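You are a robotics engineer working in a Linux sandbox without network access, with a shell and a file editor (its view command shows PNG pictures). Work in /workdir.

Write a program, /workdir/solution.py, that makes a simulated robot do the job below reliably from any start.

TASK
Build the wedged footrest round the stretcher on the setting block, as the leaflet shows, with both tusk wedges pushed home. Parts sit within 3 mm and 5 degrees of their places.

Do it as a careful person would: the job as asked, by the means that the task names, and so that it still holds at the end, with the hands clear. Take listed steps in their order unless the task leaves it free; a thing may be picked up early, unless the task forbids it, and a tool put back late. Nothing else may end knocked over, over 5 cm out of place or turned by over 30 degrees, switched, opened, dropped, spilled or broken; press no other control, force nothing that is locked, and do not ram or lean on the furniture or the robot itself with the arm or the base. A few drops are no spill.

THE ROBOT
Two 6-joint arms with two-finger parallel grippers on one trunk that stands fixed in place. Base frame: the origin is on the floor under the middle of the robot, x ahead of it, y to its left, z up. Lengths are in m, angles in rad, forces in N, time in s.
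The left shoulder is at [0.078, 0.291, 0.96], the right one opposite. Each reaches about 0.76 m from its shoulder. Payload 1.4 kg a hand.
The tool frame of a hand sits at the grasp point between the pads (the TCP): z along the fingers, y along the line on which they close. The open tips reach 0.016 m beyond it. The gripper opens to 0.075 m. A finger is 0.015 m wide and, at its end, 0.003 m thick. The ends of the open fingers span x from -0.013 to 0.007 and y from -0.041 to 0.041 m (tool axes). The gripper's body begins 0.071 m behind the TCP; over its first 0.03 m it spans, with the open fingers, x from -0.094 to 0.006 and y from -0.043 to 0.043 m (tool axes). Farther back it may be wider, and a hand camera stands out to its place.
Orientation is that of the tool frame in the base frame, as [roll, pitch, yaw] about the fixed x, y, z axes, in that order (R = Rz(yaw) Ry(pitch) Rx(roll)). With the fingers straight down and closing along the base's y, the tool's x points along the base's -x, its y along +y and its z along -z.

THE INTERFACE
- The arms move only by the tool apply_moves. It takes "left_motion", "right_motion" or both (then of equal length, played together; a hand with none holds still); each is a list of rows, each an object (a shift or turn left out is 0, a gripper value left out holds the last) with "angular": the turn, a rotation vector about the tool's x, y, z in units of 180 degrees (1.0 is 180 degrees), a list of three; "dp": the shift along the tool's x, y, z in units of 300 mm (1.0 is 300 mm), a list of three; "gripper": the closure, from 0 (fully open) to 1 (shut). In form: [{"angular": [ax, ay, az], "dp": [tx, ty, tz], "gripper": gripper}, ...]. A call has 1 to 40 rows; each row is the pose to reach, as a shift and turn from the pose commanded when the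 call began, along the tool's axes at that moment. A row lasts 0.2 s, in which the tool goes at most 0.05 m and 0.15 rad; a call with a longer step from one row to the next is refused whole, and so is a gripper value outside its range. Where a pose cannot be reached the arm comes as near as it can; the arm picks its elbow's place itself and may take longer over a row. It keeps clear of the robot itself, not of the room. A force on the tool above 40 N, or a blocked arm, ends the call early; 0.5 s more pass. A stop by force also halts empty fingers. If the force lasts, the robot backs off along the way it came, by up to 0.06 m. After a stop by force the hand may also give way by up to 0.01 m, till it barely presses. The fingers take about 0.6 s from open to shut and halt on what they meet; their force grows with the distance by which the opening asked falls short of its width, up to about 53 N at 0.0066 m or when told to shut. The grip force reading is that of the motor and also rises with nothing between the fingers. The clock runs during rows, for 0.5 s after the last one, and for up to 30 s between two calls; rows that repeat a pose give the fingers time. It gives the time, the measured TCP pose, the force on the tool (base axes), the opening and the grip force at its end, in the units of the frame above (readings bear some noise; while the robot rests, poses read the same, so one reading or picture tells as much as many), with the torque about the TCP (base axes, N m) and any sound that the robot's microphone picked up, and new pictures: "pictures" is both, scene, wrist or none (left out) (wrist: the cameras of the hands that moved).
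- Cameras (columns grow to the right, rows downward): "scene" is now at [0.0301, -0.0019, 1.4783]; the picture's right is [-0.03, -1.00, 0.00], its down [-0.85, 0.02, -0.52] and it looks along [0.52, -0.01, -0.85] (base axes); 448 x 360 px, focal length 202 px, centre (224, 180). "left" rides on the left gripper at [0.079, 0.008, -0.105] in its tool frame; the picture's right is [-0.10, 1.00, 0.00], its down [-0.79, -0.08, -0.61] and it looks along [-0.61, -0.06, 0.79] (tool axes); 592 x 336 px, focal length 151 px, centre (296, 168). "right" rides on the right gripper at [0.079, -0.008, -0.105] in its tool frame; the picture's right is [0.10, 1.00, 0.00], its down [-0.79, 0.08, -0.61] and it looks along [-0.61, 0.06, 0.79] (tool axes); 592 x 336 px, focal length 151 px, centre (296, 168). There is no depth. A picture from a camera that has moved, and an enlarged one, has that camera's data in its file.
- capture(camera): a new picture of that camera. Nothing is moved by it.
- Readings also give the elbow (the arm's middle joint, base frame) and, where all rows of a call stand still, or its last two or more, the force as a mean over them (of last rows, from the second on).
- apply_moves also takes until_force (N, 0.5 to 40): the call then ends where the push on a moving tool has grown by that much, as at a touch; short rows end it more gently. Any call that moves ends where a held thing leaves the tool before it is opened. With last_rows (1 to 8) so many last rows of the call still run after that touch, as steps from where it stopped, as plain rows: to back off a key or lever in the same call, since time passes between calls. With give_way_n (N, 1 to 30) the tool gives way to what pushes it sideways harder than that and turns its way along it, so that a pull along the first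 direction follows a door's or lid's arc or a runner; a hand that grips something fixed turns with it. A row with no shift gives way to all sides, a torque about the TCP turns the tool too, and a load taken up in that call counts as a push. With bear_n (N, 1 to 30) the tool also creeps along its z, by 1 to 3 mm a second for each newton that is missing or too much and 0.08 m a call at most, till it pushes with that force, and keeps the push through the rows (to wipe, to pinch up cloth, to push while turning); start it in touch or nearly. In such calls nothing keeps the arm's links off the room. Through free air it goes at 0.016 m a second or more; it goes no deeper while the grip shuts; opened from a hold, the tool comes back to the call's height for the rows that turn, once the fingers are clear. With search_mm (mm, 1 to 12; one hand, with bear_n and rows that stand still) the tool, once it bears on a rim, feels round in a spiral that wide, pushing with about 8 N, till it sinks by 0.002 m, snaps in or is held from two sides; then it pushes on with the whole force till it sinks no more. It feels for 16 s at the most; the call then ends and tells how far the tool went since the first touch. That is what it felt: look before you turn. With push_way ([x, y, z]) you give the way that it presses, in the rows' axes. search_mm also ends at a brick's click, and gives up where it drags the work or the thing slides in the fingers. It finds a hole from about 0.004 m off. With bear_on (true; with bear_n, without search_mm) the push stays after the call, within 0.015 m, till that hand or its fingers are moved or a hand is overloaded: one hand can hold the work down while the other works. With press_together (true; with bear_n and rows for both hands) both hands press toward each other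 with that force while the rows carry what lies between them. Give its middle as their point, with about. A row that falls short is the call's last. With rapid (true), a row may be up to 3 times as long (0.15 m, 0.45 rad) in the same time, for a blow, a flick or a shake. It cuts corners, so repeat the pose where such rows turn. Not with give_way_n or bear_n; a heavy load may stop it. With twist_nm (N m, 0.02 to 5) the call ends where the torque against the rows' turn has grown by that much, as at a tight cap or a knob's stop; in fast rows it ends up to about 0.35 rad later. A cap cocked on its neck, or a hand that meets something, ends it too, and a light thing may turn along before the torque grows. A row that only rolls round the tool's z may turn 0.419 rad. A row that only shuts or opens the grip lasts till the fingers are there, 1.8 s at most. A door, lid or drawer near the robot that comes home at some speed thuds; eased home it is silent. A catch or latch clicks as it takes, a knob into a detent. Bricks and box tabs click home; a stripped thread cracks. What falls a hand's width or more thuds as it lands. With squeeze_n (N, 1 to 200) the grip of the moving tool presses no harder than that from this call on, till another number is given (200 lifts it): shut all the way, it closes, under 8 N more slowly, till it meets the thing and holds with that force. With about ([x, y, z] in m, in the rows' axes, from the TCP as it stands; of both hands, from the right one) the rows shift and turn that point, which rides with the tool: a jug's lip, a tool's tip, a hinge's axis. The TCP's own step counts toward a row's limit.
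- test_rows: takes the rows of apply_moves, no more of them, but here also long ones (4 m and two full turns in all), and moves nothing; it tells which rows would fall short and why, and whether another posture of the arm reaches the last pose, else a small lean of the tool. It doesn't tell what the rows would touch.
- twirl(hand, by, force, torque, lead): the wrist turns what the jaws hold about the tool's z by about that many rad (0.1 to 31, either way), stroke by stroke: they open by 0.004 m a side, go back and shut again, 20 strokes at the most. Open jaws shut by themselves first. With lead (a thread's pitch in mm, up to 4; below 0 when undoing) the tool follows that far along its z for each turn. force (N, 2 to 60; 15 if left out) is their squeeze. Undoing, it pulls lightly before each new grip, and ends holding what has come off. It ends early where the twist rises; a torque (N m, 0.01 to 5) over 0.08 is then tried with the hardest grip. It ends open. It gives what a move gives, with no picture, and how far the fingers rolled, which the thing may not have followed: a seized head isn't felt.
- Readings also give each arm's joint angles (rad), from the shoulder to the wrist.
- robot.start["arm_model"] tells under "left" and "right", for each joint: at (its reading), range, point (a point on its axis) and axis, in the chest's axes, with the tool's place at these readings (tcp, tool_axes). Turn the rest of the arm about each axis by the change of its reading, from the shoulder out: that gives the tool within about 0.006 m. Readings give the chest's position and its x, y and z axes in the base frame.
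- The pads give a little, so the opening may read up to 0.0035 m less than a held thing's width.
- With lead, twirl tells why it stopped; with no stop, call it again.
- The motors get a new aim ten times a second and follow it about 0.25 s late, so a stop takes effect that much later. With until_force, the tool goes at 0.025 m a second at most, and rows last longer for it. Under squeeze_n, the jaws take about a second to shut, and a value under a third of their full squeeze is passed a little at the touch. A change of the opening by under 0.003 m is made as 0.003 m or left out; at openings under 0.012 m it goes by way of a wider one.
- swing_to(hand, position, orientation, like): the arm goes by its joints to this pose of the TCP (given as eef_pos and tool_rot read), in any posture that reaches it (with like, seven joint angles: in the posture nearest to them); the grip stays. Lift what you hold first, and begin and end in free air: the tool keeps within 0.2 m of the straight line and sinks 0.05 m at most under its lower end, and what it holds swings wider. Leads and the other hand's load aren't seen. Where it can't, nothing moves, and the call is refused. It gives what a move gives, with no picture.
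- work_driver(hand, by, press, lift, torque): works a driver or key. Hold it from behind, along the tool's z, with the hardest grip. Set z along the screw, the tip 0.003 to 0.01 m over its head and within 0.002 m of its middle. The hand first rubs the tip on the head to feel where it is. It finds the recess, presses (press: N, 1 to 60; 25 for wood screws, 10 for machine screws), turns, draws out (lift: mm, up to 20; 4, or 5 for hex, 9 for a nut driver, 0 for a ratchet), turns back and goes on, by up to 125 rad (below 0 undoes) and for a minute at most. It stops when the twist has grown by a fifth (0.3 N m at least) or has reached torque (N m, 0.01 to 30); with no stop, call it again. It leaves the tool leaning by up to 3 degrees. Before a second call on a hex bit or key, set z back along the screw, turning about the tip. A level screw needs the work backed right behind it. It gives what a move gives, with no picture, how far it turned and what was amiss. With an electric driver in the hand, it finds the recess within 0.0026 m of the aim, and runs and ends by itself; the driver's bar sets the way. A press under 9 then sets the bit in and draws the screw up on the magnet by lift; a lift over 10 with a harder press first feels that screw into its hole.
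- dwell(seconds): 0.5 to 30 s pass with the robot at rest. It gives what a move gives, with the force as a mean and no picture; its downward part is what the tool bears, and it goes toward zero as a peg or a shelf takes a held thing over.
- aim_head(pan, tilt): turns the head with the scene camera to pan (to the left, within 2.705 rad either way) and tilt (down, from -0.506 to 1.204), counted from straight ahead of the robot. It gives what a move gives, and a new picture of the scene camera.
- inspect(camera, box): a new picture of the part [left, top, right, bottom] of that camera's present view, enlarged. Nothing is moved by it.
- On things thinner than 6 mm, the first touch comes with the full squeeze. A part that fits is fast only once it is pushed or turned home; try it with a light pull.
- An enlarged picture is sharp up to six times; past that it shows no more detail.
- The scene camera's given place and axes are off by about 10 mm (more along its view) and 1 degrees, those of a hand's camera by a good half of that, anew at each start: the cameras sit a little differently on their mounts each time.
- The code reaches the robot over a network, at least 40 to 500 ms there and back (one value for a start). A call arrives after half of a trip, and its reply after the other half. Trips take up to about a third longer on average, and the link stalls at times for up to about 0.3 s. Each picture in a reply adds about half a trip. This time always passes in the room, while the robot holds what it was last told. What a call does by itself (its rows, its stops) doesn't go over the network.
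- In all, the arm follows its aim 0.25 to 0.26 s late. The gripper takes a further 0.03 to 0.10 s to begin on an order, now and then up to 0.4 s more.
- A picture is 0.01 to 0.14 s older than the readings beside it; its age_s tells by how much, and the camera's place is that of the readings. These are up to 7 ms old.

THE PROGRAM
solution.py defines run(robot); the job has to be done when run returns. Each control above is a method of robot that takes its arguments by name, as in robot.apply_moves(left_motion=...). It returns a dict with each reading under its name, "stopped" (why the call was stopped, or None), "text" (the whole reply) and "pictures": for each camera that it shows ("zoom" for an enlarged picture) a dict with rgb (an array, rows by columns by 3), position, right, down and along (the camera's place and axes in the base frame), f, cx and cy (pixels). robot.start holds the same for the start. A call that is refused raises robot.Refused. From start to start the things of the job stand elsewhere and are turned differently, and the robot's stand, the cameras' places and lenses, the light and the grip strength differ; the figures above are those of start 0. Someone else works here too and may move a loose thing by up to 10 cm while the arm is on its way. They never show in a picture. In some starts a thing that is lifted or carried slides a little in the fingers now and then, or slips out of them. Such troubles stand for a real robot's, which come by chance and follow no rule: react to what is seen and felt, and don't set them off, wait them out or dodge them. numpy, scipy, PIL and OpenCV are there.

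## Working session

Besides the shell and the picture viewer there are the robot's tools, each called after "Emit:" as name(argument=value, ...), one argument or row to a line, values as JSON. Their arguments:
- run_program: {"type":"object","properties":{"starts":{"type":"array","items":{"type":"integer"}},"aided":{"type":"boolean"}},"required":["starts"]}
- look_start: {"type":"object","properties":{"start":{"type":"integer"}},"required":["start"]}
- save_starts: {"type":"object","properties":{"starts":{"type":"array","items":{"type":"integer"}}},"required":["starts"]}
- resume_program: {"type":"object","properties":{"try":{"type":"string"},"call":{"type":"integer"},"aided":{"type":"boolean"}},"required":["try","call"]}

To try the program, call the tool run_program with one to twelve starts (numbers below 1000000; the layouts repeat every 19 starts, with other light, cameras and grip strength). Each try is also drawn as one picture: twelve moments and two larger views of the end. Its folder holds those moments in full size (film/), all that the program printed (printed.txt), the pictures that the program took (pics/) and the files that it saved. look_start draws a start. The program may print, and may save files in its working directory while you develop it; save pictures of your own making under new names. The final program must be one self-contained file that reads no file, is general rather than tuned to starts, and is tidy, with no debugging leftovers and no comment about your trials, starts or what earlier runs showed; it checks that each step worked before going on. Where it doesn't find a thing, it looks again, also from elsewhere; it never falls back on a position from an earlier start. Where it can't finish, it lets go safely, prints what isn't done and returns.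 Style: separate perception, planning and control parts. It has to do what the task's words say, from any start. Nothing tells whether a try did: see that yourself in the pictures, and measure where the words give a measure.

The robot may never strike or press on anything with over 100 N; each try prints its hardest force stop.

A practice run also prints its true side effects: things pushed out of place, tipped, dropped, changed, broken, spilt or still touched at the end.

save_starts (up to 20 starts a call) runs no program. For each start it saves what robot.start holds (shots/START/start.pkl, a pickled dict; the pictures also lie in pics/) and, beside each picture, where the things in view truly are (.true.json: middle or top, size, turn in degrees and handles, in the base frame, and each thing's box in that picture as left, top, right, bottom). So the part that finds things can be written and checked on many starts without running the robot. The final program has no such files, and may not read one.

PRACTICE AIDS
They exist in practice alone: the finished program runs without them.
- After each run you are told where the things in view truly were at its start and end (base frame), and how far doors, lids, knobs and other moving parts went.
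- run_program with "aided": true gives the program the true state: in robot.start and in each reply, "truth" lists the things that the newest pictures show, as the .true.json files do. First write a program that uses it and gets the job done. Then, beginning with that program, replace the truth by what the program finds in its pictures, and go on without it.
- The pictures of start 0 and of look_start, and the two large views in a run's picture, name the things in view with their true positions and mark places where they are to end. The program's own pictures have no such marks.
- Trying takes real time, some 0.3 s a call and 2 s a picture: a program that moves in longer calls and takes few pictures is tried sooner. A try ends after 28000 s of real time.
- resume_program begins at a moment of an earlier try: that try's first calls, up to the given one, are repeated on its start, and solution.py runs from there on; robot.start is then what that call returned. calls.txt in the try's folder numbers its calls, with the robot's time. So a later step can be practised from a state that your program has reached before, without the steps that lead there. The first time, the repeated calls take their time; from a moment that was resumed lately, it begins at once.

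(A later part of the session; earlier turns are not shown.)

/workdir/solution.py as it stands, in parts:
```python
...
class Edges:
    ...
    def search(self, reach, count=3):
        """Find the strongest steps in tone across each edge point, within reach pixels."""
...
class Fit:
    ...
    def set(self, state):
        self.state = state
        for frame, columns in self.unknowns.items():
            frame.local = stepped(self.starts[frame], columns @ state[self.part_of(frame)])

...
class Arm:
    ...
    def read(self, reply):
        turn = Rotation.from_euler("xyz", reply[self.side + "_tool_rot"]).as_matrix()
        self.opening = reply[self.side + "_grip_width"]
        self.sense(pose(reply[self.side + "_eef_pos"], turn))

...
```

```bash
cd /workdir && cat > dev/meas050.py <<'EOF'
import numpy as np
# stretcher start, then end middles (legs, wedges, rails, pegs, treads) copied from the run replies
D = {
228: ((.551,0), [(.55,.101,.8),(.55,.119,.805),(.499,.001,.844),(.515,0,.869),(.551,-.099,.8),(.551,-.117,.805),(.602,.001,.844),(.586,.001,.869),(.515,.101,.858),(.585,.101,.858),(.586,-.099,.858),(.516,-.099,.858)]),
229: ((.451,.05), [(.45,.151,.8),(.45,.169,.805),(.502,.051,.844),(.416,.05,.869),(.45,-.049,.8),(.451,-.067,.805),(.398,.051,.844),(.485,.051,.869),(.415,.151,.858),(.415,-.049,.858),(.485,.151,.858),(.485,-.049,.858)]),
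231: ((.551,-.15), [(.552,-.049,.8),(.552,-.031,.805),(.603,-.149,.844),(.585,-.148,.869),(.55,-.249,.8),(.55,-.267,.805),(.499,-.148,.844),(.516,-.149,.869),(.515,-.248,.858),(.587,-.049,.858),(.585,-.249,.858),(.516,-.048,.858)]),
232: ((.501,.1), [(.502,.2,.8),(.5,-.018,.805),(.553,.099,.844),(.467,.099,.869),(.501,0,.8),(.502,.218,.805),(.45,.1,.844),(.537,.099,.869),(.467,.2,.858),(.466,0,.858),(.537,.199,.858),(.536,-.001,.858)]),
233: ((.451,.05), [(.452,.151,.8),(.45,-.067,.805),(.399,.052,.844),(.417,.052,.869),(.45,-.049,.8),(.452,.169,.805),(.503,.051,.844),(.486,.05,.869),(.415,-.048,.858),(.417,.152,.858),(.487,.151,.858),(.485,-.049,.858)]),
234: ((.401,-.05), [(.401,.05,.8),(.402,.068,.805),(.349,-.05,.844),(.367,-.05,.869),(.401,-.149,.8),(.401,-.167,.805),(.453,-.05,.844),(.436,-.05,.869),(.367,.05,.858),(.366,-.15,.858),(.436,-.15,.858),(.437,.05,.858)]),
235: ((.501,0), [(.5,.101,.8),(.5,.119,.805),(.552,.001,.844),(.536,.001,.869),(.501,-.099,.8),(.502,-.117,.805),(.449,.001,.844),(.465,0,.869),(.465,.101,.858),(.534,.101,.858),(.537,-.099,.858),(.466,-.099,.858)]),
236: ((.501,0), [(.501,.101,.8),(.501,.119,.805),(.553,.001,.844),(.466,0,.869),(.501,-.099,.8),(.501,-.117,.805),(.449,.001,.844),(.536,0,.869),(.536,.101,.858),(.466,-.099,.858),(.536,-.099,.858),(.465,.101,.858)]),
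237: ((.451,-.1), [(.45,0,.8),(.452,-.217,.805),(.399,-.1,.844),(.486,-.099,.869),(.452,-.199,.8),(.449,.018,.805),(.503,-.099,.844),(.417,-.1,.869),(.417,-.2,.858),(.487,-.199,.858),(.415,0,.858),(.485,.001,.858)]),
238: ((.451,0), [(.452,.101,.8),(.453,.119,.805),(.399,.002,.844),(.416,.001,.869),(.45,-.099,.8),(.45,-.117,.805),(.503,0,.844),(.486,0,.869),(.417,.101,.858),(.485,-.1,.858),(.415,-.099,.858),(.487,.1,.858)]),
239: ((.501,.05), [(.502,.151,.8),(.502,.169,.806),(.553,.051,.844),(.537,.05,.869),(.501,-.049,.8),(.501,-.067,.805),(.45,.051,.844),(.467,.05,.869),(.466,-.049,.858),(.537,.151,.858),(.536,-.049,.858),(.467,.151,.858)]),
240: ((.551,0), [(.551,.101,.8),(.551,-.117,.805),(.499,.001,.844),(.587,.001,.869),(.551,-.099,.8),(.551,.119,.805),(.603,.001,.844),(.516,0,.869),(.516,.101,.858),(.586,.101,.858),(.517,-.099,.858),(.586,-.099,.858)]),
241: ((.501,.05), [(.5,.151,.8),(.502,-.067,.805),(.449,.05,.844),(.467,.051,.869),(.502,-.049,.8),(.5,.169,.805),(.553,.051,.844),(.536,.05,.869),(.535,.151,.858),(.467,-.049,.858),(.537,-.049,.858),(.465,.151,.858)]),
242: ((.551,-.05), [(.55,.05,.8),(.55,.068,.805),(.499,-.05,.844),(.515,-.051,.869),(.551,-.15,.8),(.551,-.168,.805),(.602,-.05,.844),(.586,-.05,.869),(.515,.05,.858),(.585,.05,.858),(.586,-.15,.858),(.516,-.15,.858)]),
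243: ((.451,-.05), [(.452,.05,.8),(.451,.068,.805),(.503,-.05,.844),(.417,-.05,.869),(.451,-.15,.8),(.451,-.168,.805),(.399,-.05,.844),(.486,-.051,.869),(.486,.05,.858),(.486,-.15,.858),(.416,.05,.858),(.416,-.15,.858)]),
}
seats = [(0,s*.1,.8) for s in (1,-1)]+[(0,s*.118,.805) for s in (1,-1)]+[(s*.0525,0,.844) for s in (1,-1)]+[(a*.035,b*.1,.858) for a in (1,-1) for b in (1,-1)]+[(s*.035,0,.869) for s in (1,-1)]
for k,(o,P) in D.items():
    S = np.array(seats)+[*o,0]; P=np.array(P)
    d = np.linalg.norm(S[:,None]-P[None],axis=2)
    print(k, 'all seats taken', len(set(d.argmin(1)))==12, 'worst mm %.1f'%(d.min(1).max()*1e3))
EOF
python3 dev/meas050.py; cmp solution.py runs/051_start243/solution.py && echo same; ls runs/051_start237/film
```

```text
228 all seats taken True worst mm 1.8
229 all seats taken True worst mm 1.8
231 all seats taken True worst mm 2.2
232 all seats taken True worst mm 1.5
233 all seats taken True worst mm 2.2
234 all seats taken True worst mm 1.0
235 all seats taken True worst mm 2.2
236 all seats taken True worst mm 1.4
237 all seats taken True worst mm 2.0
238 all seats taken True worst mm 2.2
239 all seats taken True worst mm 1.8
240 all seats taken True worst mm 1.4
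241 all seats taken True worst mm 1.4
242 all seats taken True worst mm 1.5
243 all seats taken True worst mm 1.0
same
00_0s.png
01_54s.png
02_88s.png
03_112s.png
04_162s.png
05_230s.png
06_321s.png
07_446s.png
08_627s.png
09_735s.png
10_861s.png
11_992s.png
```

View /workdir/runs/051_start237/film.png

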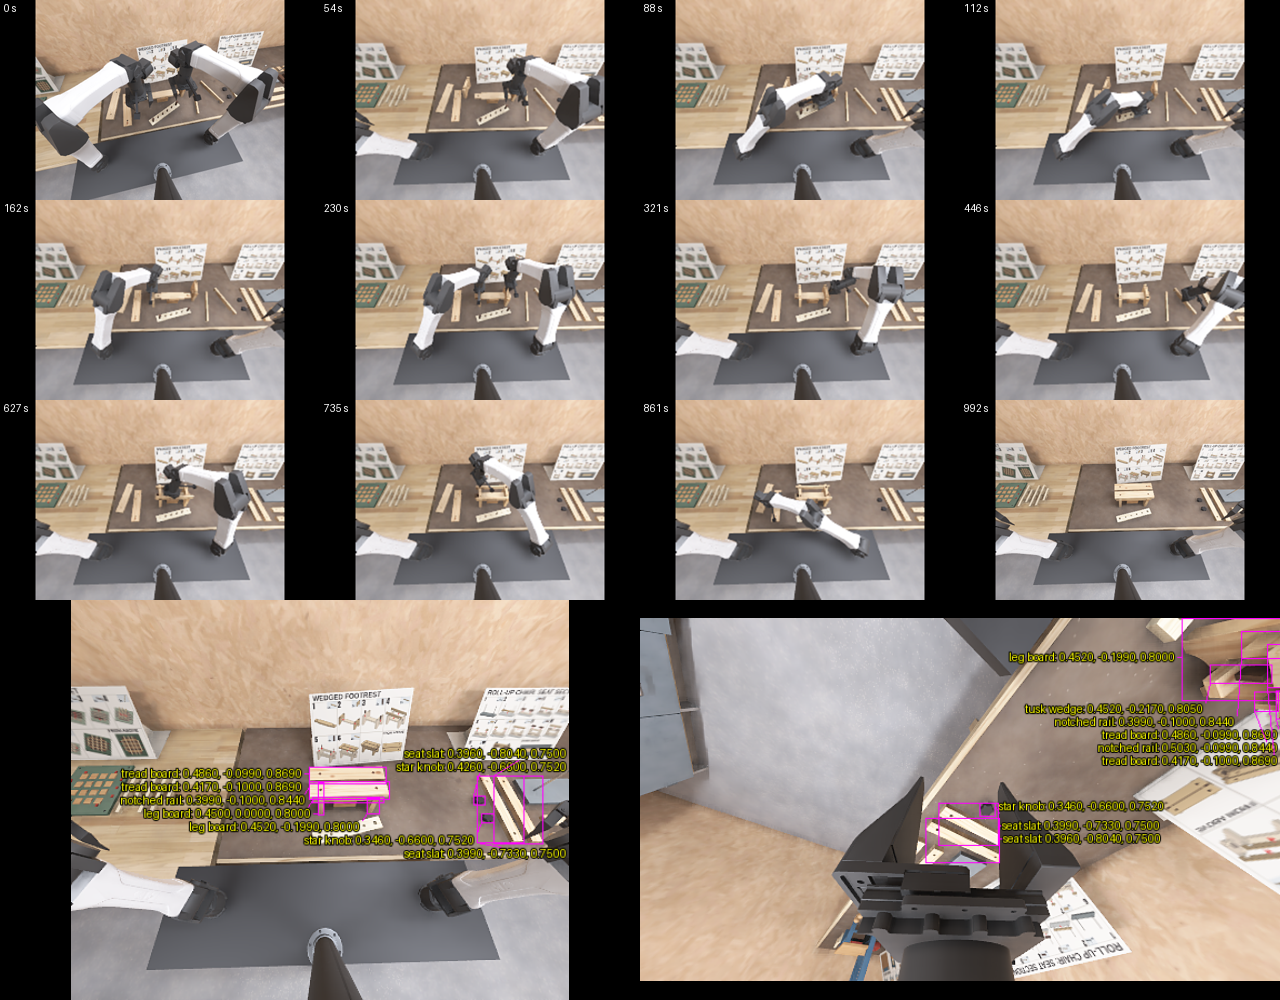

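View /workdir/runs/051_start239/film.png

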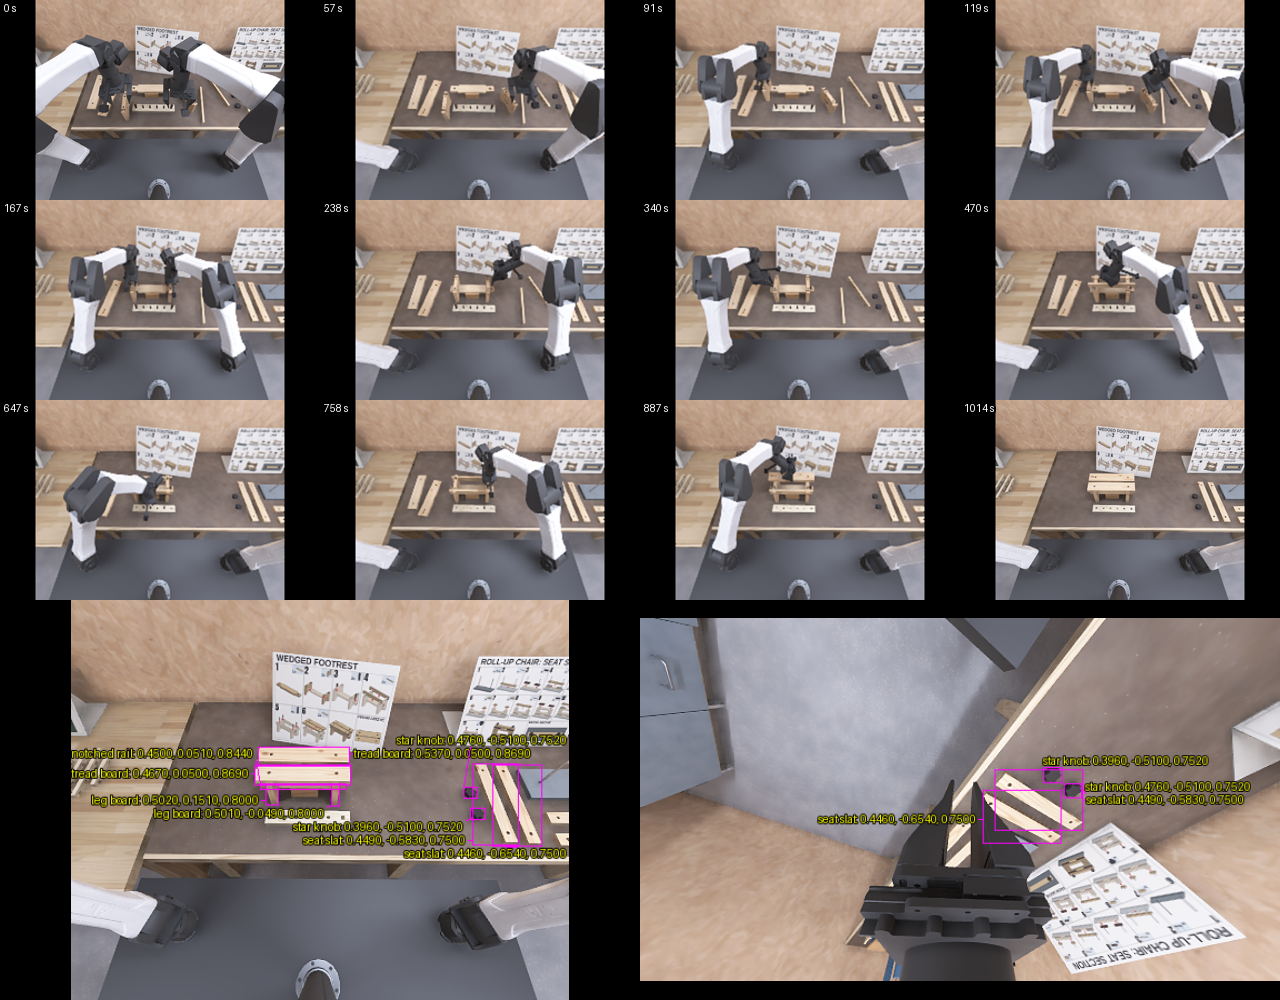

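```bash
cd /workdir && python3 - <<'EOF'
import ast, re, tokenize, io
src = open('solution.py').read()
tree = ast.parse(src)
print('imports:', [ast.unparse(n) for n in tree.body if isinstance(n,(ast.Import,ast.ImportFrom))])
words = re.findall(r'[A-Za-z_]\w*', src)
from collections import Counter
c = Counter(words)
defs = [n.name for n in ast.walk(tree) if isinstance(n,(ast.FunctionDef,ast.ClassDef))]
print('unused defs:', [d for d in defs if c[d] < 2 and not d.startswith('__')])
consts = [t.id for n in tree.body if isinstance(n,ast.Assign) for tt in n.targets for t in ast.walk(tt) if isinstance(t,ast.Name)]
print('unused consts:', [d for d in consts if c[d] < 2])
print('comments:')
for t in tokenize.generate_tokens(io.StringIO(src).readline):
    if t.type == tokenize.COMMENT: print('  ', t.start[0], t.string[:130])
print('prints:'); 
for i,l in enumerate(src.splitlines(),1):
    if 'print(' in l: print('  ', i, l.strip())
for n in ast.walk(tree):
    if isinstance(n,(ast.FunctionDef,ast.ClassDef,ast.Module)):
        d = ast.get_docstring(n)
        if d and re.search(r'\b(runs?|starts?|trials?|tries|layouts?|earlier|practice|simulat\w*|truth)\b', d, re.I): print('DOC', getattr(n,'name','module'), d[:200])
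EOF
sed -n 1,30p solution.py
```

```text
imports: ['import contextlib', 'import functools', 'import itertools', 'import cv2', 'import numpy as np', 'from scipy.spatial import ConvexHull', 'from scipy.spatial.transform import Rotation']
unused defs: ['run']
unused consts: []
comments:
   24 # ======================================================================================
   25 # Geometry
   26 # ======================================================================================
   110 # ======================================================================================
   111 # Perception: the shapes of things
   112 # ======================================================================================
   352 # ======================================================================================
   353 # Perception: fitting shapes to the edges in pictures
   354 # ======================================================================================
   710 # ======================================================================================
   711 # Perception: a map of the table
   712 # ======================================================================================
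   943 # ======================================================================================
   944 # Perception: looking at the bench
   945 # ======================================================================================
   1228 # ======================================================================================
   1229 # Control: the arms' kinematics
   1230 # ======================================================================================
   1314 # ======================================================================================
   1315 # Control: the soft arms
   1316 # ======================================================================================
   1559 # ======================================================================================
   1560 # Control: taking, carrying and seating parts
   1561 # ======================================================================================
   2029 # ======================================================================================
   2030 # Planning: grips and ways
   2031 # ======================================================================================
   2469 # ======================================================================================
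   2470 # Planning: the steps of the leaflet
   2471 # ======================================================================================
prints:
   2663 print("Trouble:", trouble)
   2674 print("Not done. Parts not in their places: " + ", ".join(left) if left else "The footrest is built.")
   2683 print("Trouble:", trouble)
DOC difference The step that leads from start to frame.
DOC between Poses on the straight way from start to end, the start left out.
DOC edge_map For each direction, how near each pixel lies to a sharp edge that runs that way.
DOC along_block Where the parts are along the block, by the scene camera alone, which has not moved since the start.
DOC play Run the arms through their lists of commands, one to a row.
"""Builds the wedged footrest round the stretcher on the setting block.

The file has four parts: geometry, perception (shapes fitted to picture edges), control (the
soft arms and what the hands do) and planning (grasps, ways and the steps of the leaflet).
"""
import contextlib
import functools
import itertools

import cv2
import numpy as np
from scipy.spatial import ConvexHull
from scipy.spatial.transform import Rotation


class Trouble(Exception):
    """A step did not go as planned."""


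class NoWay(Trouble):
    """A step can't be planned within the margins."""


# ======================================================================================
# Geometry
# ======================================================================================

MM = 1e-3
DEG = np.pi / 180
X, Y, Z = np.eye(3)
```

```bash
cd /workdir && sed -n 2530,2685p solution.py
```

```text
        self.uncover(part)
        if part.kind is part.kind.proper:
            if self.shift(part, lambda: True):
                return
        else:
            plan = self.planner.plan_righting(part)
            if plan:
                self.skills.stand_up(*plan)
                return
        raise NoWay(f"the fallen {part.name} can't be picked up")

    def shift(self, part, good):
        """Put a part down elsewhere, so that good() holds. Tells whether there was such a spot."""
        move = self.planner.plan_shift(part, good)
        if move:
            self.skills.pick(move)
            self.skills.deliver(move)
        return move is not None

    def neighbours(self, part):
        bench, skin = self.bench, apply(part.world, part.shape.skin)
        others = [other for other in bench.parts if other.parent is None and other not in (part, bench.stretcher)]
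        return sorted(others, key=lambda other: gaps(skin, [other], 0.2).min())[:3]

    def uncover(self, part):
        """If a neighbour keeps the fingers from the part, put that neighbour elsewhere."""
        bench, planner = self.bench, self.planner
        for other in self.neighbours(part):
            if planner.can_take(part):
                break
            if planner.can_take(part, [thing for thing in bench.things() if not thing.rides_on(other)]):
                self.shift(other, lambda: planner.stays_handy(other) and planner.can_take(part))

    def make_room(self, part, good):
        """Put a neighbour elsewhere, so that the part can then be shifted. Tells whether there was such a neighbour."""
        planner = self.planner
        for other in self.neighbours(part):
            with other.imagined(NOWHERE, None):
                move = planner.plan_shift(part, good)
            if move and self.shift(other, lambda: planner.leaves_room(other, move, good)):
                return True
        return False

    def clear_site(self):
        bench, planner = self.bench, self.planner
        for part in (*bench.loose(RAIL), *bench.loose(TREAD), bench.holder):
            handy = functools.partial(planner.stays_handy, part)
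            if planner.in_the_way(part):
                if not any(self.shift(part, good) or (self.make_room(part, good) and self.shift(part, good))
                           for good in (handy, lambda: True)):
                    self.uncover(part)
                    raise NoWay(f"the {part.name} can't be got out of the way")
            elif not handy():
                self.uncover(part)
                self.shift(part, handy)

    def choose(self, seat):
        """The handiest move of a loose part to this seat. If there is none that is handy, a part is first laid better."""
        bench, planner, kind = self.bench, self.planner, seat[0]
        others = [other for other in SEATS if other[0] is kind and other != seat]
        parts = [part for part in bench.loose(kind) if part not in map(bench.occupant, others)]
        later = [other for other in others if not bench.occupant(other)]
        moves = sorted(filter(None, (planner.plan_fitting(part, seat) for part in parts)), key=lambda move: move.cost)
        handy = [move for move in moves if not move.is_awkward()]
        if handy:
            return next((move for move in handy
                         if planner.can_serve([part for part in parts if part is not move.part], later)), handy[0])
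        for test, part in itertools.product([planner.is_handy] if moves else [planner.is_handy, planner.can_fit], parts):
            self.uncover(part)
            suits = functools.partial(test, part, seat)
            if suits() or self.shift(part, suits) or (part.parent and not moves and self.shift(part.parent, suits)):
                moves = list(filter(None, [planner.plan_fitting(part, seat)]))
                break
        if not moves:
            raise NoWay(f"there is no way to bring a {kind.name} to its place")
        return moves[0]

    def fit_legs(self):
        self.clear_site()
        places = {}
        for arm in self.rig.arms:
            seat = (LEG, -arm.sign, 0)
            leg = self.bench.occupant(seat)
            move = self.planner.plan_fitting(leg, seat) if leg else self.choose(seat)
            if move is None:
                raise NoWay("the fingers do not get at a leg")
            places[arm] = move.place
            if leg:
                self.skills.grasp(move)
            else:
                self.skills.pick(move)
            self.skills.thread_leg(arm, move.place)
        self.skills.close_legs(places)

    def tighten(self):
        """Press down the wedges that are not quite home, where the fingertips get at them."""
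        for seat in SEATS:
            if seat[0] is WEDGE and self.bench.occupant(seat) and self.bench.height_in(seat) > 1.4 * HOME:
                with contextlib.suppress(NoWay):
                    self.skills.press(seat, *self.planner.plan_press(seat))

    def fit(self, seat, afresh):
        """Fill the seat. A part that sits there badly is pressed down or, to begin afresh, taken out and put in again."""
        bench, part = self.bench, self.bench.occupant(seat)
        if seat[0] is LEG:
            self.fit_legs()
            return
        if seat[0] is TREAD and not (afresh or bench.fitted(TREAD)):
            self.tighten()
        move = self.choose(seat) if part is None else afresh and self.planner.plan_fitting(part, seat)
        if move:
            self.skills.pick(move)
            self.skills.insert(move)
        if not bench.is_done(seat):
            self.skills.press(seat, *self.planner.plan_press(seat))
        elif seat[0] is WEDGE:
            self.tighten()

    def build(self):
        """Fill the seats in their order. After a trouble, take stock and try again: with narrower margins or another grip."""
        failures, cautions = dict.fromkeys(SEATS, 0), dict.fromkeys(SEATS, 1.0)
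        chore = functools.partial(self.put_in_order, self.bench.missing())
        while self.bench.open_seats() and max(failures.values()) < self.TRIES:
            seat, self.bench.passed = self.bench.open_seats()[0], set(filter(self.bench.is_done, SEATS))
            self.planner.caution = cautions[seat]
            try:
                if chore:
                    chore()
                chore = None
                self.fit(seat, failures[seat] % 2 == 1)
                if not self.bench.is_done(seat):
                    raise Trouble(f"a {seat[0].name} does not sit in its place")
            except (Trouble, ValueError) as trouble:
                print("Trouble:", trouble)
                failures[seat], chore = failures[seat] + 1, self.take_stock
                if isinstance(trouble, NoWay):
                    cautions[seat] = max(0.65 * cautions[seat], 0.3)
                elif failures[seat] > 1:
                    self.planner.shunned += [arm.hand.world for arm in self.rig.arms]

    def finish(self):
        for arm in self.rig.arms:
            self.skills.give_up(arm)
        left = [seat[0].name for seat in self.bench.open_seats()]
        print("Not done. Parts not in their places: " + ", ".join(left) if left else "The footrest is built.")


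def run(robot):
    job = Job(robot)
    try:
        job.prepare()
        job.build()
    except (Trouble, ValueError) as trouble:
        print("Trouble:", trouble)
    finally:
        job.finish()
```

Emit:
run_program(
  starts=[244,245,246,249,250,254],
)

```text
start 244: the program ran to its end; ended at 1012 s after 634 calls; force stops 0; side effects: none; picture: runs/052_start244/film.png
truly, at the start (base frame, m): leg board middle [0.453, 0.077, 0.8], turned -96.0 degrees; tusk wedge middle [0.322, 0.099, 0.777], turned -85.0 degrees; notched rail middle [0.474, -0.415, 0.756], turned -2.0 degrees; tread board middle [0.377, 0.181, 0.749], turned -2.0 degrees; leg board middle [0.338, -0.304, 0.8], turned -73.0 degrees; tusk wedge middle [0.341, -0.124, 0.777], turned -85.0 degrees; notched rail middle [0.406, -0.225, 0.756], turned 12.0 degrees; tread board middle [0.378, 0.268, 0.749], turned -2.0 degrees; walnut peg middle [0.326, 0.056, 0.766], turned -85.0 degrees; walnut peg middle [0.329, 0.013, 0.766], turned -85.0 degrees; walnut peg middle [0.333, -0.031, 0.766], turned -85.0 degrees; walnut peg middle [0.337, -0.075, 0.766], turned -85.0 degrees; tenoned stretcher middle [0.451, -0.1, 0.799], turned -90.0 degrees; peg holder middle [0.331, -0.009, 0.749], turned -85.0 degrees
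truly, at the end (base frame, m): leg board middle [0.452, 0.0, 0.8], turned -90.0 degrees; tusk wedge middle [0.452, 0.018, 0.805], turned 90.0 degrees; notched rail middle [0.503, -0.101, 0.844], turned 90.0 degrees; tread board middle [0.486, -0.1, 0.869], turned 89.0 degrees; leg board middle [0.45, -0.2, 0.8], turned -90.0 degrees; tusk wedge middle [0.45, -0.218, 0.805], turned -90.0 degrees; notched rail middle [0.399, -0.1, 0.844], turned 90.0 degrees; tread board middle [0.416, -0.101, 0.869], turned -90.0 degrees; walnut peg middle [0.487, 0.0, 0.858], turned -169.0 degrees; walnut peg middle [0.417, 0.0, 0.858], turned -42.0 degrees; walnut peg middle [0.416, -0.2, 0.858], turned 101.0 degrees; walnut peg middle [0.486, -0.2, 0.858], turned -170.0 degrees; star knob middle [0.346, -0.66, 0.752], turned 90.0 degrees; star knob middle [0.426, -0.66, 0.752], turned 90.0 degrees; seat slat middle [0.399, -0.733, 0.75], turned 1.0 degrees; seat slat middle [0.396, -0.804, 0.75], turned 0.0 degrees
Trouble: the tread is not where it was
The footrest is built.

start 245: the program ran to its end; ended at 1100 s after 749 calls; force stops 0; side effects: none; picture: runs/052_start245/film.png
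truly, at the start (base frame, m): leg board middle [0.553, 0.275, 0.8], turned -85.0 degrees; tusk wedge middle [0.361, 0.276, 0.777], turned -94.0 degrees; notched rail middle [0.536, -0.221, 0.756], turned 180.0 degrees; tread board middle [0.532, 0.389, 0.749], turned 15.0 degrees; leg board middle [0.618, -0.077, 0.8], turned -98.0 degrees; tusk wedge middle [0.347, 0.052, 0.777], turned -94.0 degrees; notched rail middle [0.5, -0.364, 0.756], turned 11.0 degrees; tread board middle [0.505, 0.529, 0.749], turned -5.0 degrees; walnut peg middle [0.359, 0.232, 0.766], turned -94.0 degrees; walnut peg middle [0.356, 0.189, 0.766], turned -94.0 degrees; walnut peg middle [0.353, 0.145, 0.766], turned -94.0 degrees; walnut peg middle [0.35, 0.101, 0.766], turned -94.0 degrees; peg holder middle [0.354, 0.167, 0.749], turned -94.0 degrees; tenoned stretcher middle [0.551, 0.1, 0.799], turned -90.0 degrees
truly, at the end (base frame, m): leg board middle [0.551, 0.2, 0.8], turned -90.0 degrees; tusk wedge middle [0.55, 0.218, 0.805], turned 90.0 degrees; notched rail middle [0.603, 0.101, 0.844], turned 90.0 degrees; tread board middle [0.586, 0.1, 0.869], turned -89.0 degrees; leg board middle [0.551, 0.0, 0.8], turned -90.0 degrees; tusk wedge middle [0.551, -0.018, 0.805], turned -90.0 degrees; notched rail middle [0.499, 0.1, 0.844], turned 90.0 degrees; tread board middle [0.516, 0.099, 0.869], turned -90.0 degrees; walnut peg middle [0.516, 0.0, 0.858], turned 169.0 degrees; walnut peg middle [0.516, 0.2, 0.858], turned 169.0 degrees; walnut peg middle [0.586, 0.0, 0.858], turned 170.0 degrees; walnut peg middle [0.585, 0.2, 0.858], turned 12.0 degrees; star knob middle [0.446, -0.46, 0.752], turned 90.0 degrees; seat slat middle [0.496, -0.604, 0.75], turned 0.0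 degrees; seat slat middle [0.499, -0.533, 0.75], turned 1.0 degrees
The footrest is built.

start 246: the program ran to its end; ended at 780 s after 535 calls; force stops 0; side effects: none; picture: runs/052_start246/film.png
truly, at the start (base frame, m): leg board middle [0.513, 0.176, 0.8], turned -95.0 degrees; tusk wedge middle [0.216, -0.008, 0.777], turned -87.0 degrees; notched rail middle [0.382, -0.307, 0.756], turned 6.0 degrees; tread board middle [0.398, 0.266, 0.749], turned 3.0 degrees; leg board middle [0.466, -0.206, 0.8], turned -54.0 degrees; tusk wedge middle [0.227, -0.232, 0.777], turned -87.0 degrees; notched rail middle [0.329, -0.364, 0.756], turned 176.0 degrees; tread board middle [0.322, 0.363, 0.749], turned 175.0 degrees; walnut peg middle [0.218, -0.051, 0.766], turned -87.0 degrees; walnut peg middle [0.22, -0.095, 0.766], turned -87.0 degrees; walnut peg middle [0.223, -0.139, 0.766], turned -87.0 degrees; walnut peg middle [0.225, -0.183, 0.766], turned -87.0 degrees; tenoned stretcher middle [0.401, 0.0, 0.799], turned -90.0 degrees; peg holder middle [0.221, -0.117, 0.749], turned -87.0 degrees; leaflet middle [0.647, -0.217, 0.873], turned -89.0 degrees
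truly, at the end (base frame, m): leg board middle [0.4, 0.1, 0.8], turned -90.0 degrees; tusk wedge middle [0.4, 0.118, 0.805], turned 90.0 degrees; notched rail middle [0.349, 0.0, 0.844], turned 90.0 degrees; tread board middle [0.436, -0.001, 0.869], turned -90.0 degrees; leg board middle [0.401, -0.1, 0.8], turned -90.0 degrees; tusk wedge middle [0.402, -0.118, 0.805], turned -90.0 degrees; notched rail middle [0.453, 0.0, 0.844], turned -90.0 degrees; tread board middle [0.366, 0.0, 0.869], turned 90.0 degrees; walnut peg middle [0.365, 0.1, 0.858], turned -91.0 degrees; walnut peg middle [0.435, 0.1, 0.858], turned -58.0 degrees; walnut peg middle [0.367, -0.1, 0.858], turned -169.0 degrees; walnut peg middle [0.437, -0.1, 0.858], turned -131.0 degrees; star knob middle [0.296, -0.56, 0.752], turned 90.0 degrees; seat slat middle [0.349, -0.633, 0.75], turned 1.0 degrees; star knob middle [0.376, -0.56, 0.752], turned 90.0 degrees; seat slat middle [0.346, -0.704, 0.75], turned 0.0 degrees
The footrest is built.

start 249: the program ran to its end; ended at 905 s after 602 calls; force stops 0; side effects: none; picture: runs/052_start249/film.png
truly, at the start (base frame, m): leg board middle [0.289, 0.301, 0.8], turned -89.0 degrees; tusk wedge middle [0.276, 0.199, 0.777], turned -78.0 degrees; notched rail middle [0.343, -0.167, 0.756], turned 8.0 degrees; tread board middle [0.315, 0.37, 0.749], turned -1.0 degrees; leg board middle [0.448, -0.079, 0.8], turned -99.0 degrees; tusk wedge middle [0.321, -0.02, 0.777], turned -78.0 degrees; notched rail middle [0.477, -0.232, 0.756], turned -1.0 degrees; tread board middle [0.399, 0.516, 0.749], turned 4.0 degrees; walnut peg middle [0.285, 0.157, 0.766], turned -78.0 degrees; walnut peg middle [0.294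, 0.114, 0.766], turned -78.0 degrees; walnut peg middle [0.303, 0.071, 0.766], turned -78.0 degrees; walnut peg middle [0.312, 0.028, 0.766], turned -78.0 degrees; star knob middle [0.296, -0.46, 0.752], turned 90.0 degrees; star knob middle [0.376, -0.46, 0.752], turned 90.0 degrees; tenoned stretcher middle [0.401, 0.1, 0.799], turned -90.0 degrees; seat slat middle [0.349, -0.533, 0.75], turned 0.0 degrees
truly, at the end (base frame, m): leg board middle [0.4, 0.2, 0.8], turned -89.0 degrees; tusk wedge middle [0.4, 0.218, 0.805], turned 91.0 degrees; notched rail middle [0.453, 0.101, 0.844], turned -89.0 degrees; tread board middle [0.366, 0.1, 0.869], turned -90.0 degrees; leg board middle [0.402, 0.0, 0.8], turned -89.0 degrees; tusk wedge middle [0.402, -0.018, 0.805], turned -89.0 degrees; notched rail middle [0.349, 0.1, 0.844], turned 90.0 degrees; tread board middle [0.436, 0.1, 0.869], turned -90.0 degrees; walnut peg middle [0.365, 0.2, 0.858], turned -44.0 degrees; walnut peg middle [0.437, 0.0, 0.858], turned -146.0 degrees; walnut peg middle [0.367, 0.0, 0.858], turned -34.0 degrees; walnut peg middle [0.435, 0.2, 0.858], turned -32.0 degrees; star knob middle [0.296, -0.46, 0.752], turned 90.0 degrees; seat slat middle [0.349, -0.533, 0.75], turned 0.0 degrees; seat slat middle [0.346, -0.604, 0.75], turned 0.0 degrees; star knob middle [0.376, -0.46, 0.752], turned 90.0 degrees
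The footrest is built.

start 250: the program ran to its end; ended at 1398 s after 863 calls; force stops 0; side effects: none; picture: runs/052_start250/film.png
truly, at the start (base frame, m): leg board middle [0.567, 0.029, 0.8], turned -94.0 degrees; tusk wedge middle [0.391, 0.024, 0.777], turned -82.0 degrees; notched rail middle [0.389, -0.435, 0.756], turned 59.0 degrees; tread board middle [0.481, 0.113, 0.749], turned -5.0 degrees; leg board middle [0.563, -0.381, 0.8], turned -80.0 degrees; tusk wedge middle [0.424, -0.198, 0.777], turned -82.0 degrees; tread board middle [0.5, 0.25, 0.749], turned 6.0 degrees; walnut peg middle [0.397, -0.019, 0.766], turned -82.0 degrees; walnut peg middle [0.404, -0.062, 0.766], turned -82.0 degrees; walnut peg middle [0.41, -0.106, 0.766], turned -82.0 degrees; walnut peg middle [0.416, -0.149, 0.766], turned -82.0 degrees; peg holder middle [0.407, -0.084, 0.749], turned -82.0 degrees; tenoned stretcher middle [0.551, -0.15, 0.799], turned -90.0 degrees
truly, at the end (base frame, m): leg board middle [0.552, -0.051, 0.8], turned -91.0 degrees; tusk wedge middle [0.553, -0.033, 0.805], turned 89.0 degrees; notched rail middle [0.603, -0.151, 0.844], turned 89.0 degrees; tread board middle [0.586, -0.15, 0.869], turned 89.0 degrees; leg board middle [0.55, -0.25, 0.8], turned -91.0 degrees; tusk wedge middle [0.55, -0.268, 0.805], turned -91.0 degrees; notched rail middle [0.499, -0.15, 0.844], turned 89.0 degrees; tread board middle [0.516, -0.151, 0.869], turned -91.0 degrees; walnut peg middle [0.515, -0.25, 0.858], turned -57.0 degrees; walnut peg middle [0.587, -0.051, 0.858], turned -35.0 degrees; walnut peg middle [0.585, -0.251, 0.858], turned -23.0 degrees; walnut peg middle [0.517, -0.05, 0.858], turned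 -11.0 degrees; star knob middle [0.446, -0.71, 0.752], turned 90.0 degrees
Trouble: the fingers do not get down to the rail
The footrest is built.

start 254: the program ran to its end; ended at 1087 s after 771 calls; force stops 0; side effects: none; picture: runs/052_start254/film.png
truly, at the start (base frame, m): leg board middle [0.452, 0.23, 0.8], turned -98.0 degrees; tusk wedge middle [0.382, -0.004, 0.777], turned -101.0 degrees; notched rail middle [0.446, -0.275, 0.756], turned 0.0 degrees; tread board middle [0.416, 0.344, 0.749], turned 20.0 degrees; leg board middle [0.555, -0.211, 0.8], turned -98.0 degrees; tusk wedge middle [0.338, -0.223, 0.777], turned -101.0 degrees; notched rail middle [0.519, -0.409, 0.756], turned 47.0 degrees; tread board middle [0.528, 0.112, 0.749], turned 5.0 degrees; walnut peg middle [0.374, -0.046, 0.766], turned -101.0 degrees; walnut peg middle [0.365, -0.089, 0.766], turned -101.0 degrees; walnut peg middle [0.357, -0.132, 0.766], turned -101.0 degrees; walnut peg middle [0.348, -0.175, 0.766], turned -101.0 degrees; star knob middle [0.396, -0.56, 0.752], turned 90.0 degrees; tenoned stretcher middle [0.501, 0.0, 0.799], turned -90.0 degrees; star knob middle [0.476, -0.56, 0.752], turned 90.0 degrees; peg holder middle [0.361, -0.111, 0.749], turned -101.0 degrees
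truly, at the end (base frame, m): leg board middle [0.5, 0.101, 0.8], turned 90.0 degrees; tusk wedge middle [0.5, 0.119, 0.805], turned 90.0 degrees; notched rail middle [0.552, 0.001, 0.844], turned 90.0 degrees; tread board middle [0.536, 0.001, 0.869], turned -90.0 degrees; leg board middle [0.501, -0.099, 0.8], turned -90.0 degrees; tusk wedge middle [0.501, -0.117, 0.805], turned -90.0 degrees; notched rail middle [0.448, 0.0, 0.844], turned 90.0 degrees; tread board middle [0.466, 0.001, 0.869], turned -90.0 degrees; walnut peg middle [0.465, 0.101, 0.858], turned -1.0 degrees; walnut peg middle [0.535, 0.101, 0.858], turned -34.0 degrees; walnut peg middle [0.466, -0.099, 0.858], turned -34.0 degrees; walnut peg middle [0.536, -0.099, 0.858], turned 147.0 degrees; star knob middle [0.396, -0.56, 0.752], turned 90.0 degrees; seat slat middle [0.449, -0.633, 0.75], turned 1.0 degrees; star knob middle [0.476, -0.56, 0.752], turned 90.0 degrees; seat slat middle [0.446, -0.704, 0.75], turned 0.0 degrees
The footrest is built.
```

```bash
cd /workdir && python3 - <<'EOF'
import numpy as np
D = {
244: ((.451,-.1), [(.452,0,.8),(.452,.018,.805),(.503,-.101,.844),(.486,-.1,.869),(.45,-.2,.8),(.45,-.218,.805),(.399,-.1,.844),(.416,-.101,.869),(.487,0,.858),(.417,0,.858),(.416,-.2,.858),(.486,-.2,.858)]),
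245: ((.551,.1), [(.551,.2,.8),(.55,.218,.805),(.603,.101,.844),(.586,.1,.869),(.551,0,.8),(.551,-.018,.805),(.499,.1,.844),(.516,.099,.869),(.516,0,.858),(.516,.2,.858),(.586,0,.858),(.585,.2,.858)]),
246: ((.401,0), [(.4,.1,.8),(.4,.118,.805),(.349,0,.844),(.436,-.001,.869),(.401,-.1,.8),(.402,-.118,.805),(.453,0,.844),(.366,0,.869),(.365,.1,.858),(.435,.1,.858),(.367,-.1,.858),(.437,-.1,.858)]),
249: ((.401,.1), [(.4,.2,.8),(.4,.218,.805),(.453,.101,.844),(.366,.1,.869),(.402,0,.8),(.402,-.018,.805),(.349,.1,.844),(.436,.1,.869),(.365,.2,.858),(.437,0,.858),(.367,0,.858),(.435,.2,.858)]),
250: ((.551,-.15), [(.552,-.051,.8),(.553,-.033,.805),(.603,-.151,.844),(.586,-.15,.869),(.55,-.25,.8),(.55,-.268,.805),(.499,-.15,.844),(.516,-.151,.869),(.515,-.25,.858),(.587,-.051,.858),(.585,-.251,.858),(.517,-.05,.858)]),
254: ((.501,0), [(.5,.101,.8),(.5,.119,.805),(.552,.001,.844),(.536,.001,.869),(.501,-.099,.8),(.501,-.117,.805),(.448,0,.844),(.466,.001,.869),(.465,.101,.858),(.535,.101,.858),(.466,-.099,.858),(.536,-.099,.858)]),
}
seats = [(0,s*.1,.8) for s in (1,-1)]+[(0,s*.118,.805) for s in (1,-1)]+[(s*.0525,0,.844) for s in (1,-1)]+[(a*.035,b*.1,.858) for a in (1,-1) for b in (1,-1)]+[(s*.035,0,.869) for s in (1,-1)]
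for k,(o,P) in D.items():
    S = np.array(seats)+[*o,0]; P=np.array(P)
    d = np.linalg.norm(S[:,None]-P[None],axis=2)
    print(k, 'all seats taken', len(set(d.argmin(1)))==12, 'worst mm %.1f'%(d.min(1).max()*1e3))
EOF
cmp solution.py runs/052_start254/solution.py && cmp solution.py dev/final_050.py && echo "solution.py is the tested file"; grep -H Trouble runs/05[012]_start*/printed.txt | cut -c1-140
```

```text
244 all seats taken True worst mm 1.1
245 all seats taken True worst mm 1.1
246 all seats taken True worst mm 1.0
249 all seats taken True worst mm 1.1
250 all seats taken True worst mm 2.2
254 all seats taken True worst mm 1.8
solution.py is the tested file
runs/050_start228/printed.txt:Trouble: stopped in row 5 (left hand): the held thing left the tool; the commanded pose is now the measured on
runs/050_start228/printed.txt:Trouble: stopped in row 6 (right hand): the held thing left the tool; the commanded pose is now the measured o
runs/050_start232/printed.txt:Trouble: the tread has been moved
runs/051_start237/printed.txt:Trouble: stopped in row 5 (right hand): the held thing left the tool; the commanded pose is now the measured o
runs/051_start239/printed.txt:Trouble: the fingers do not get down to the peg
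runs/051_start240/printed.txt:Trouble: the tread is not where it was
runs/052_start244/printed.txt:Trouble: the tread is not where it was
runs/052_start250/printed.txt:Trouble: the fingers do not get down to the rail
```

View /workdir/runs/052_start250/film.png

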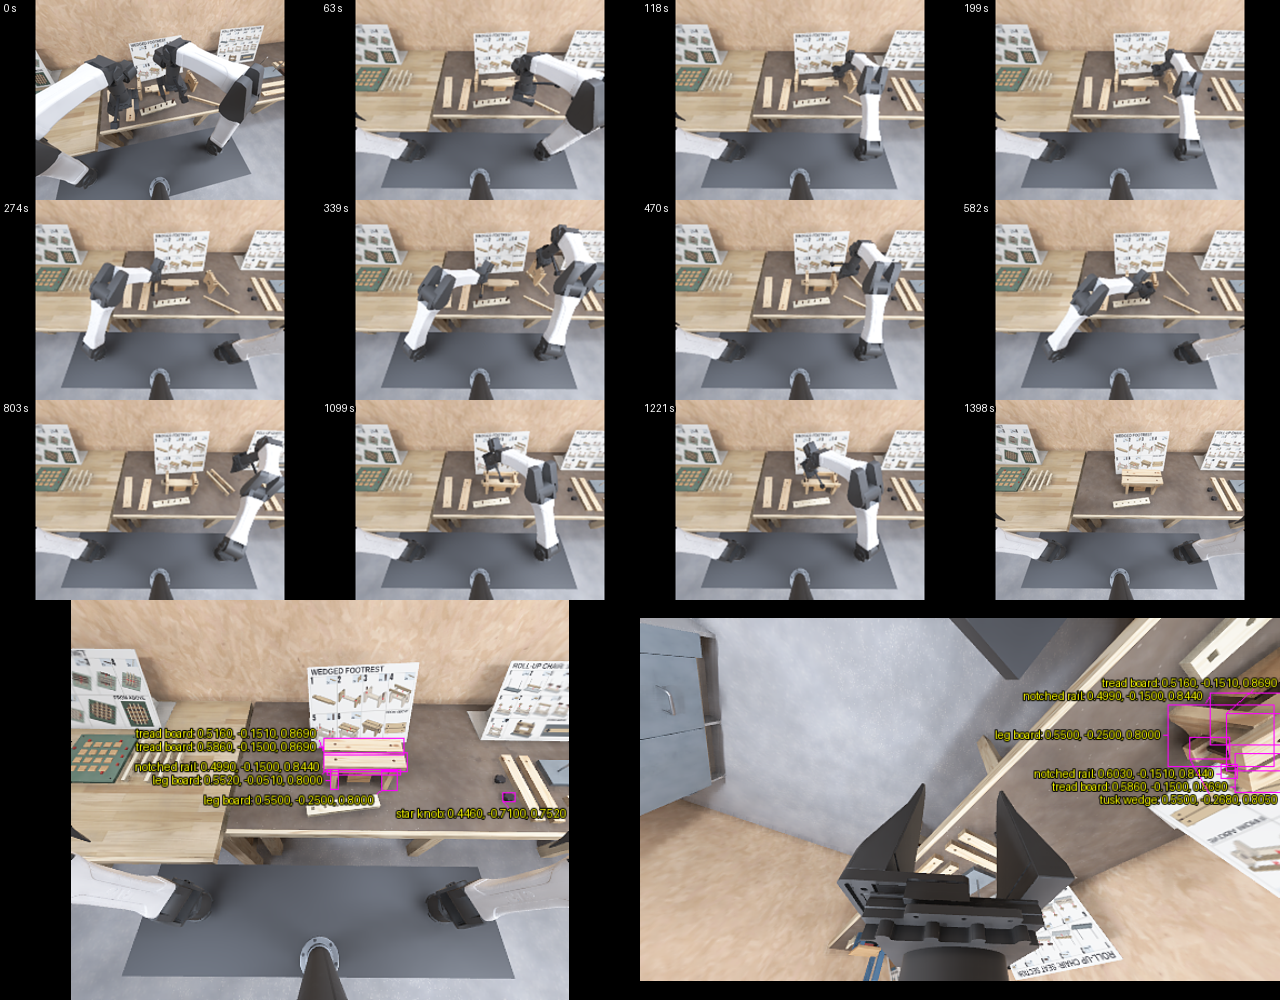

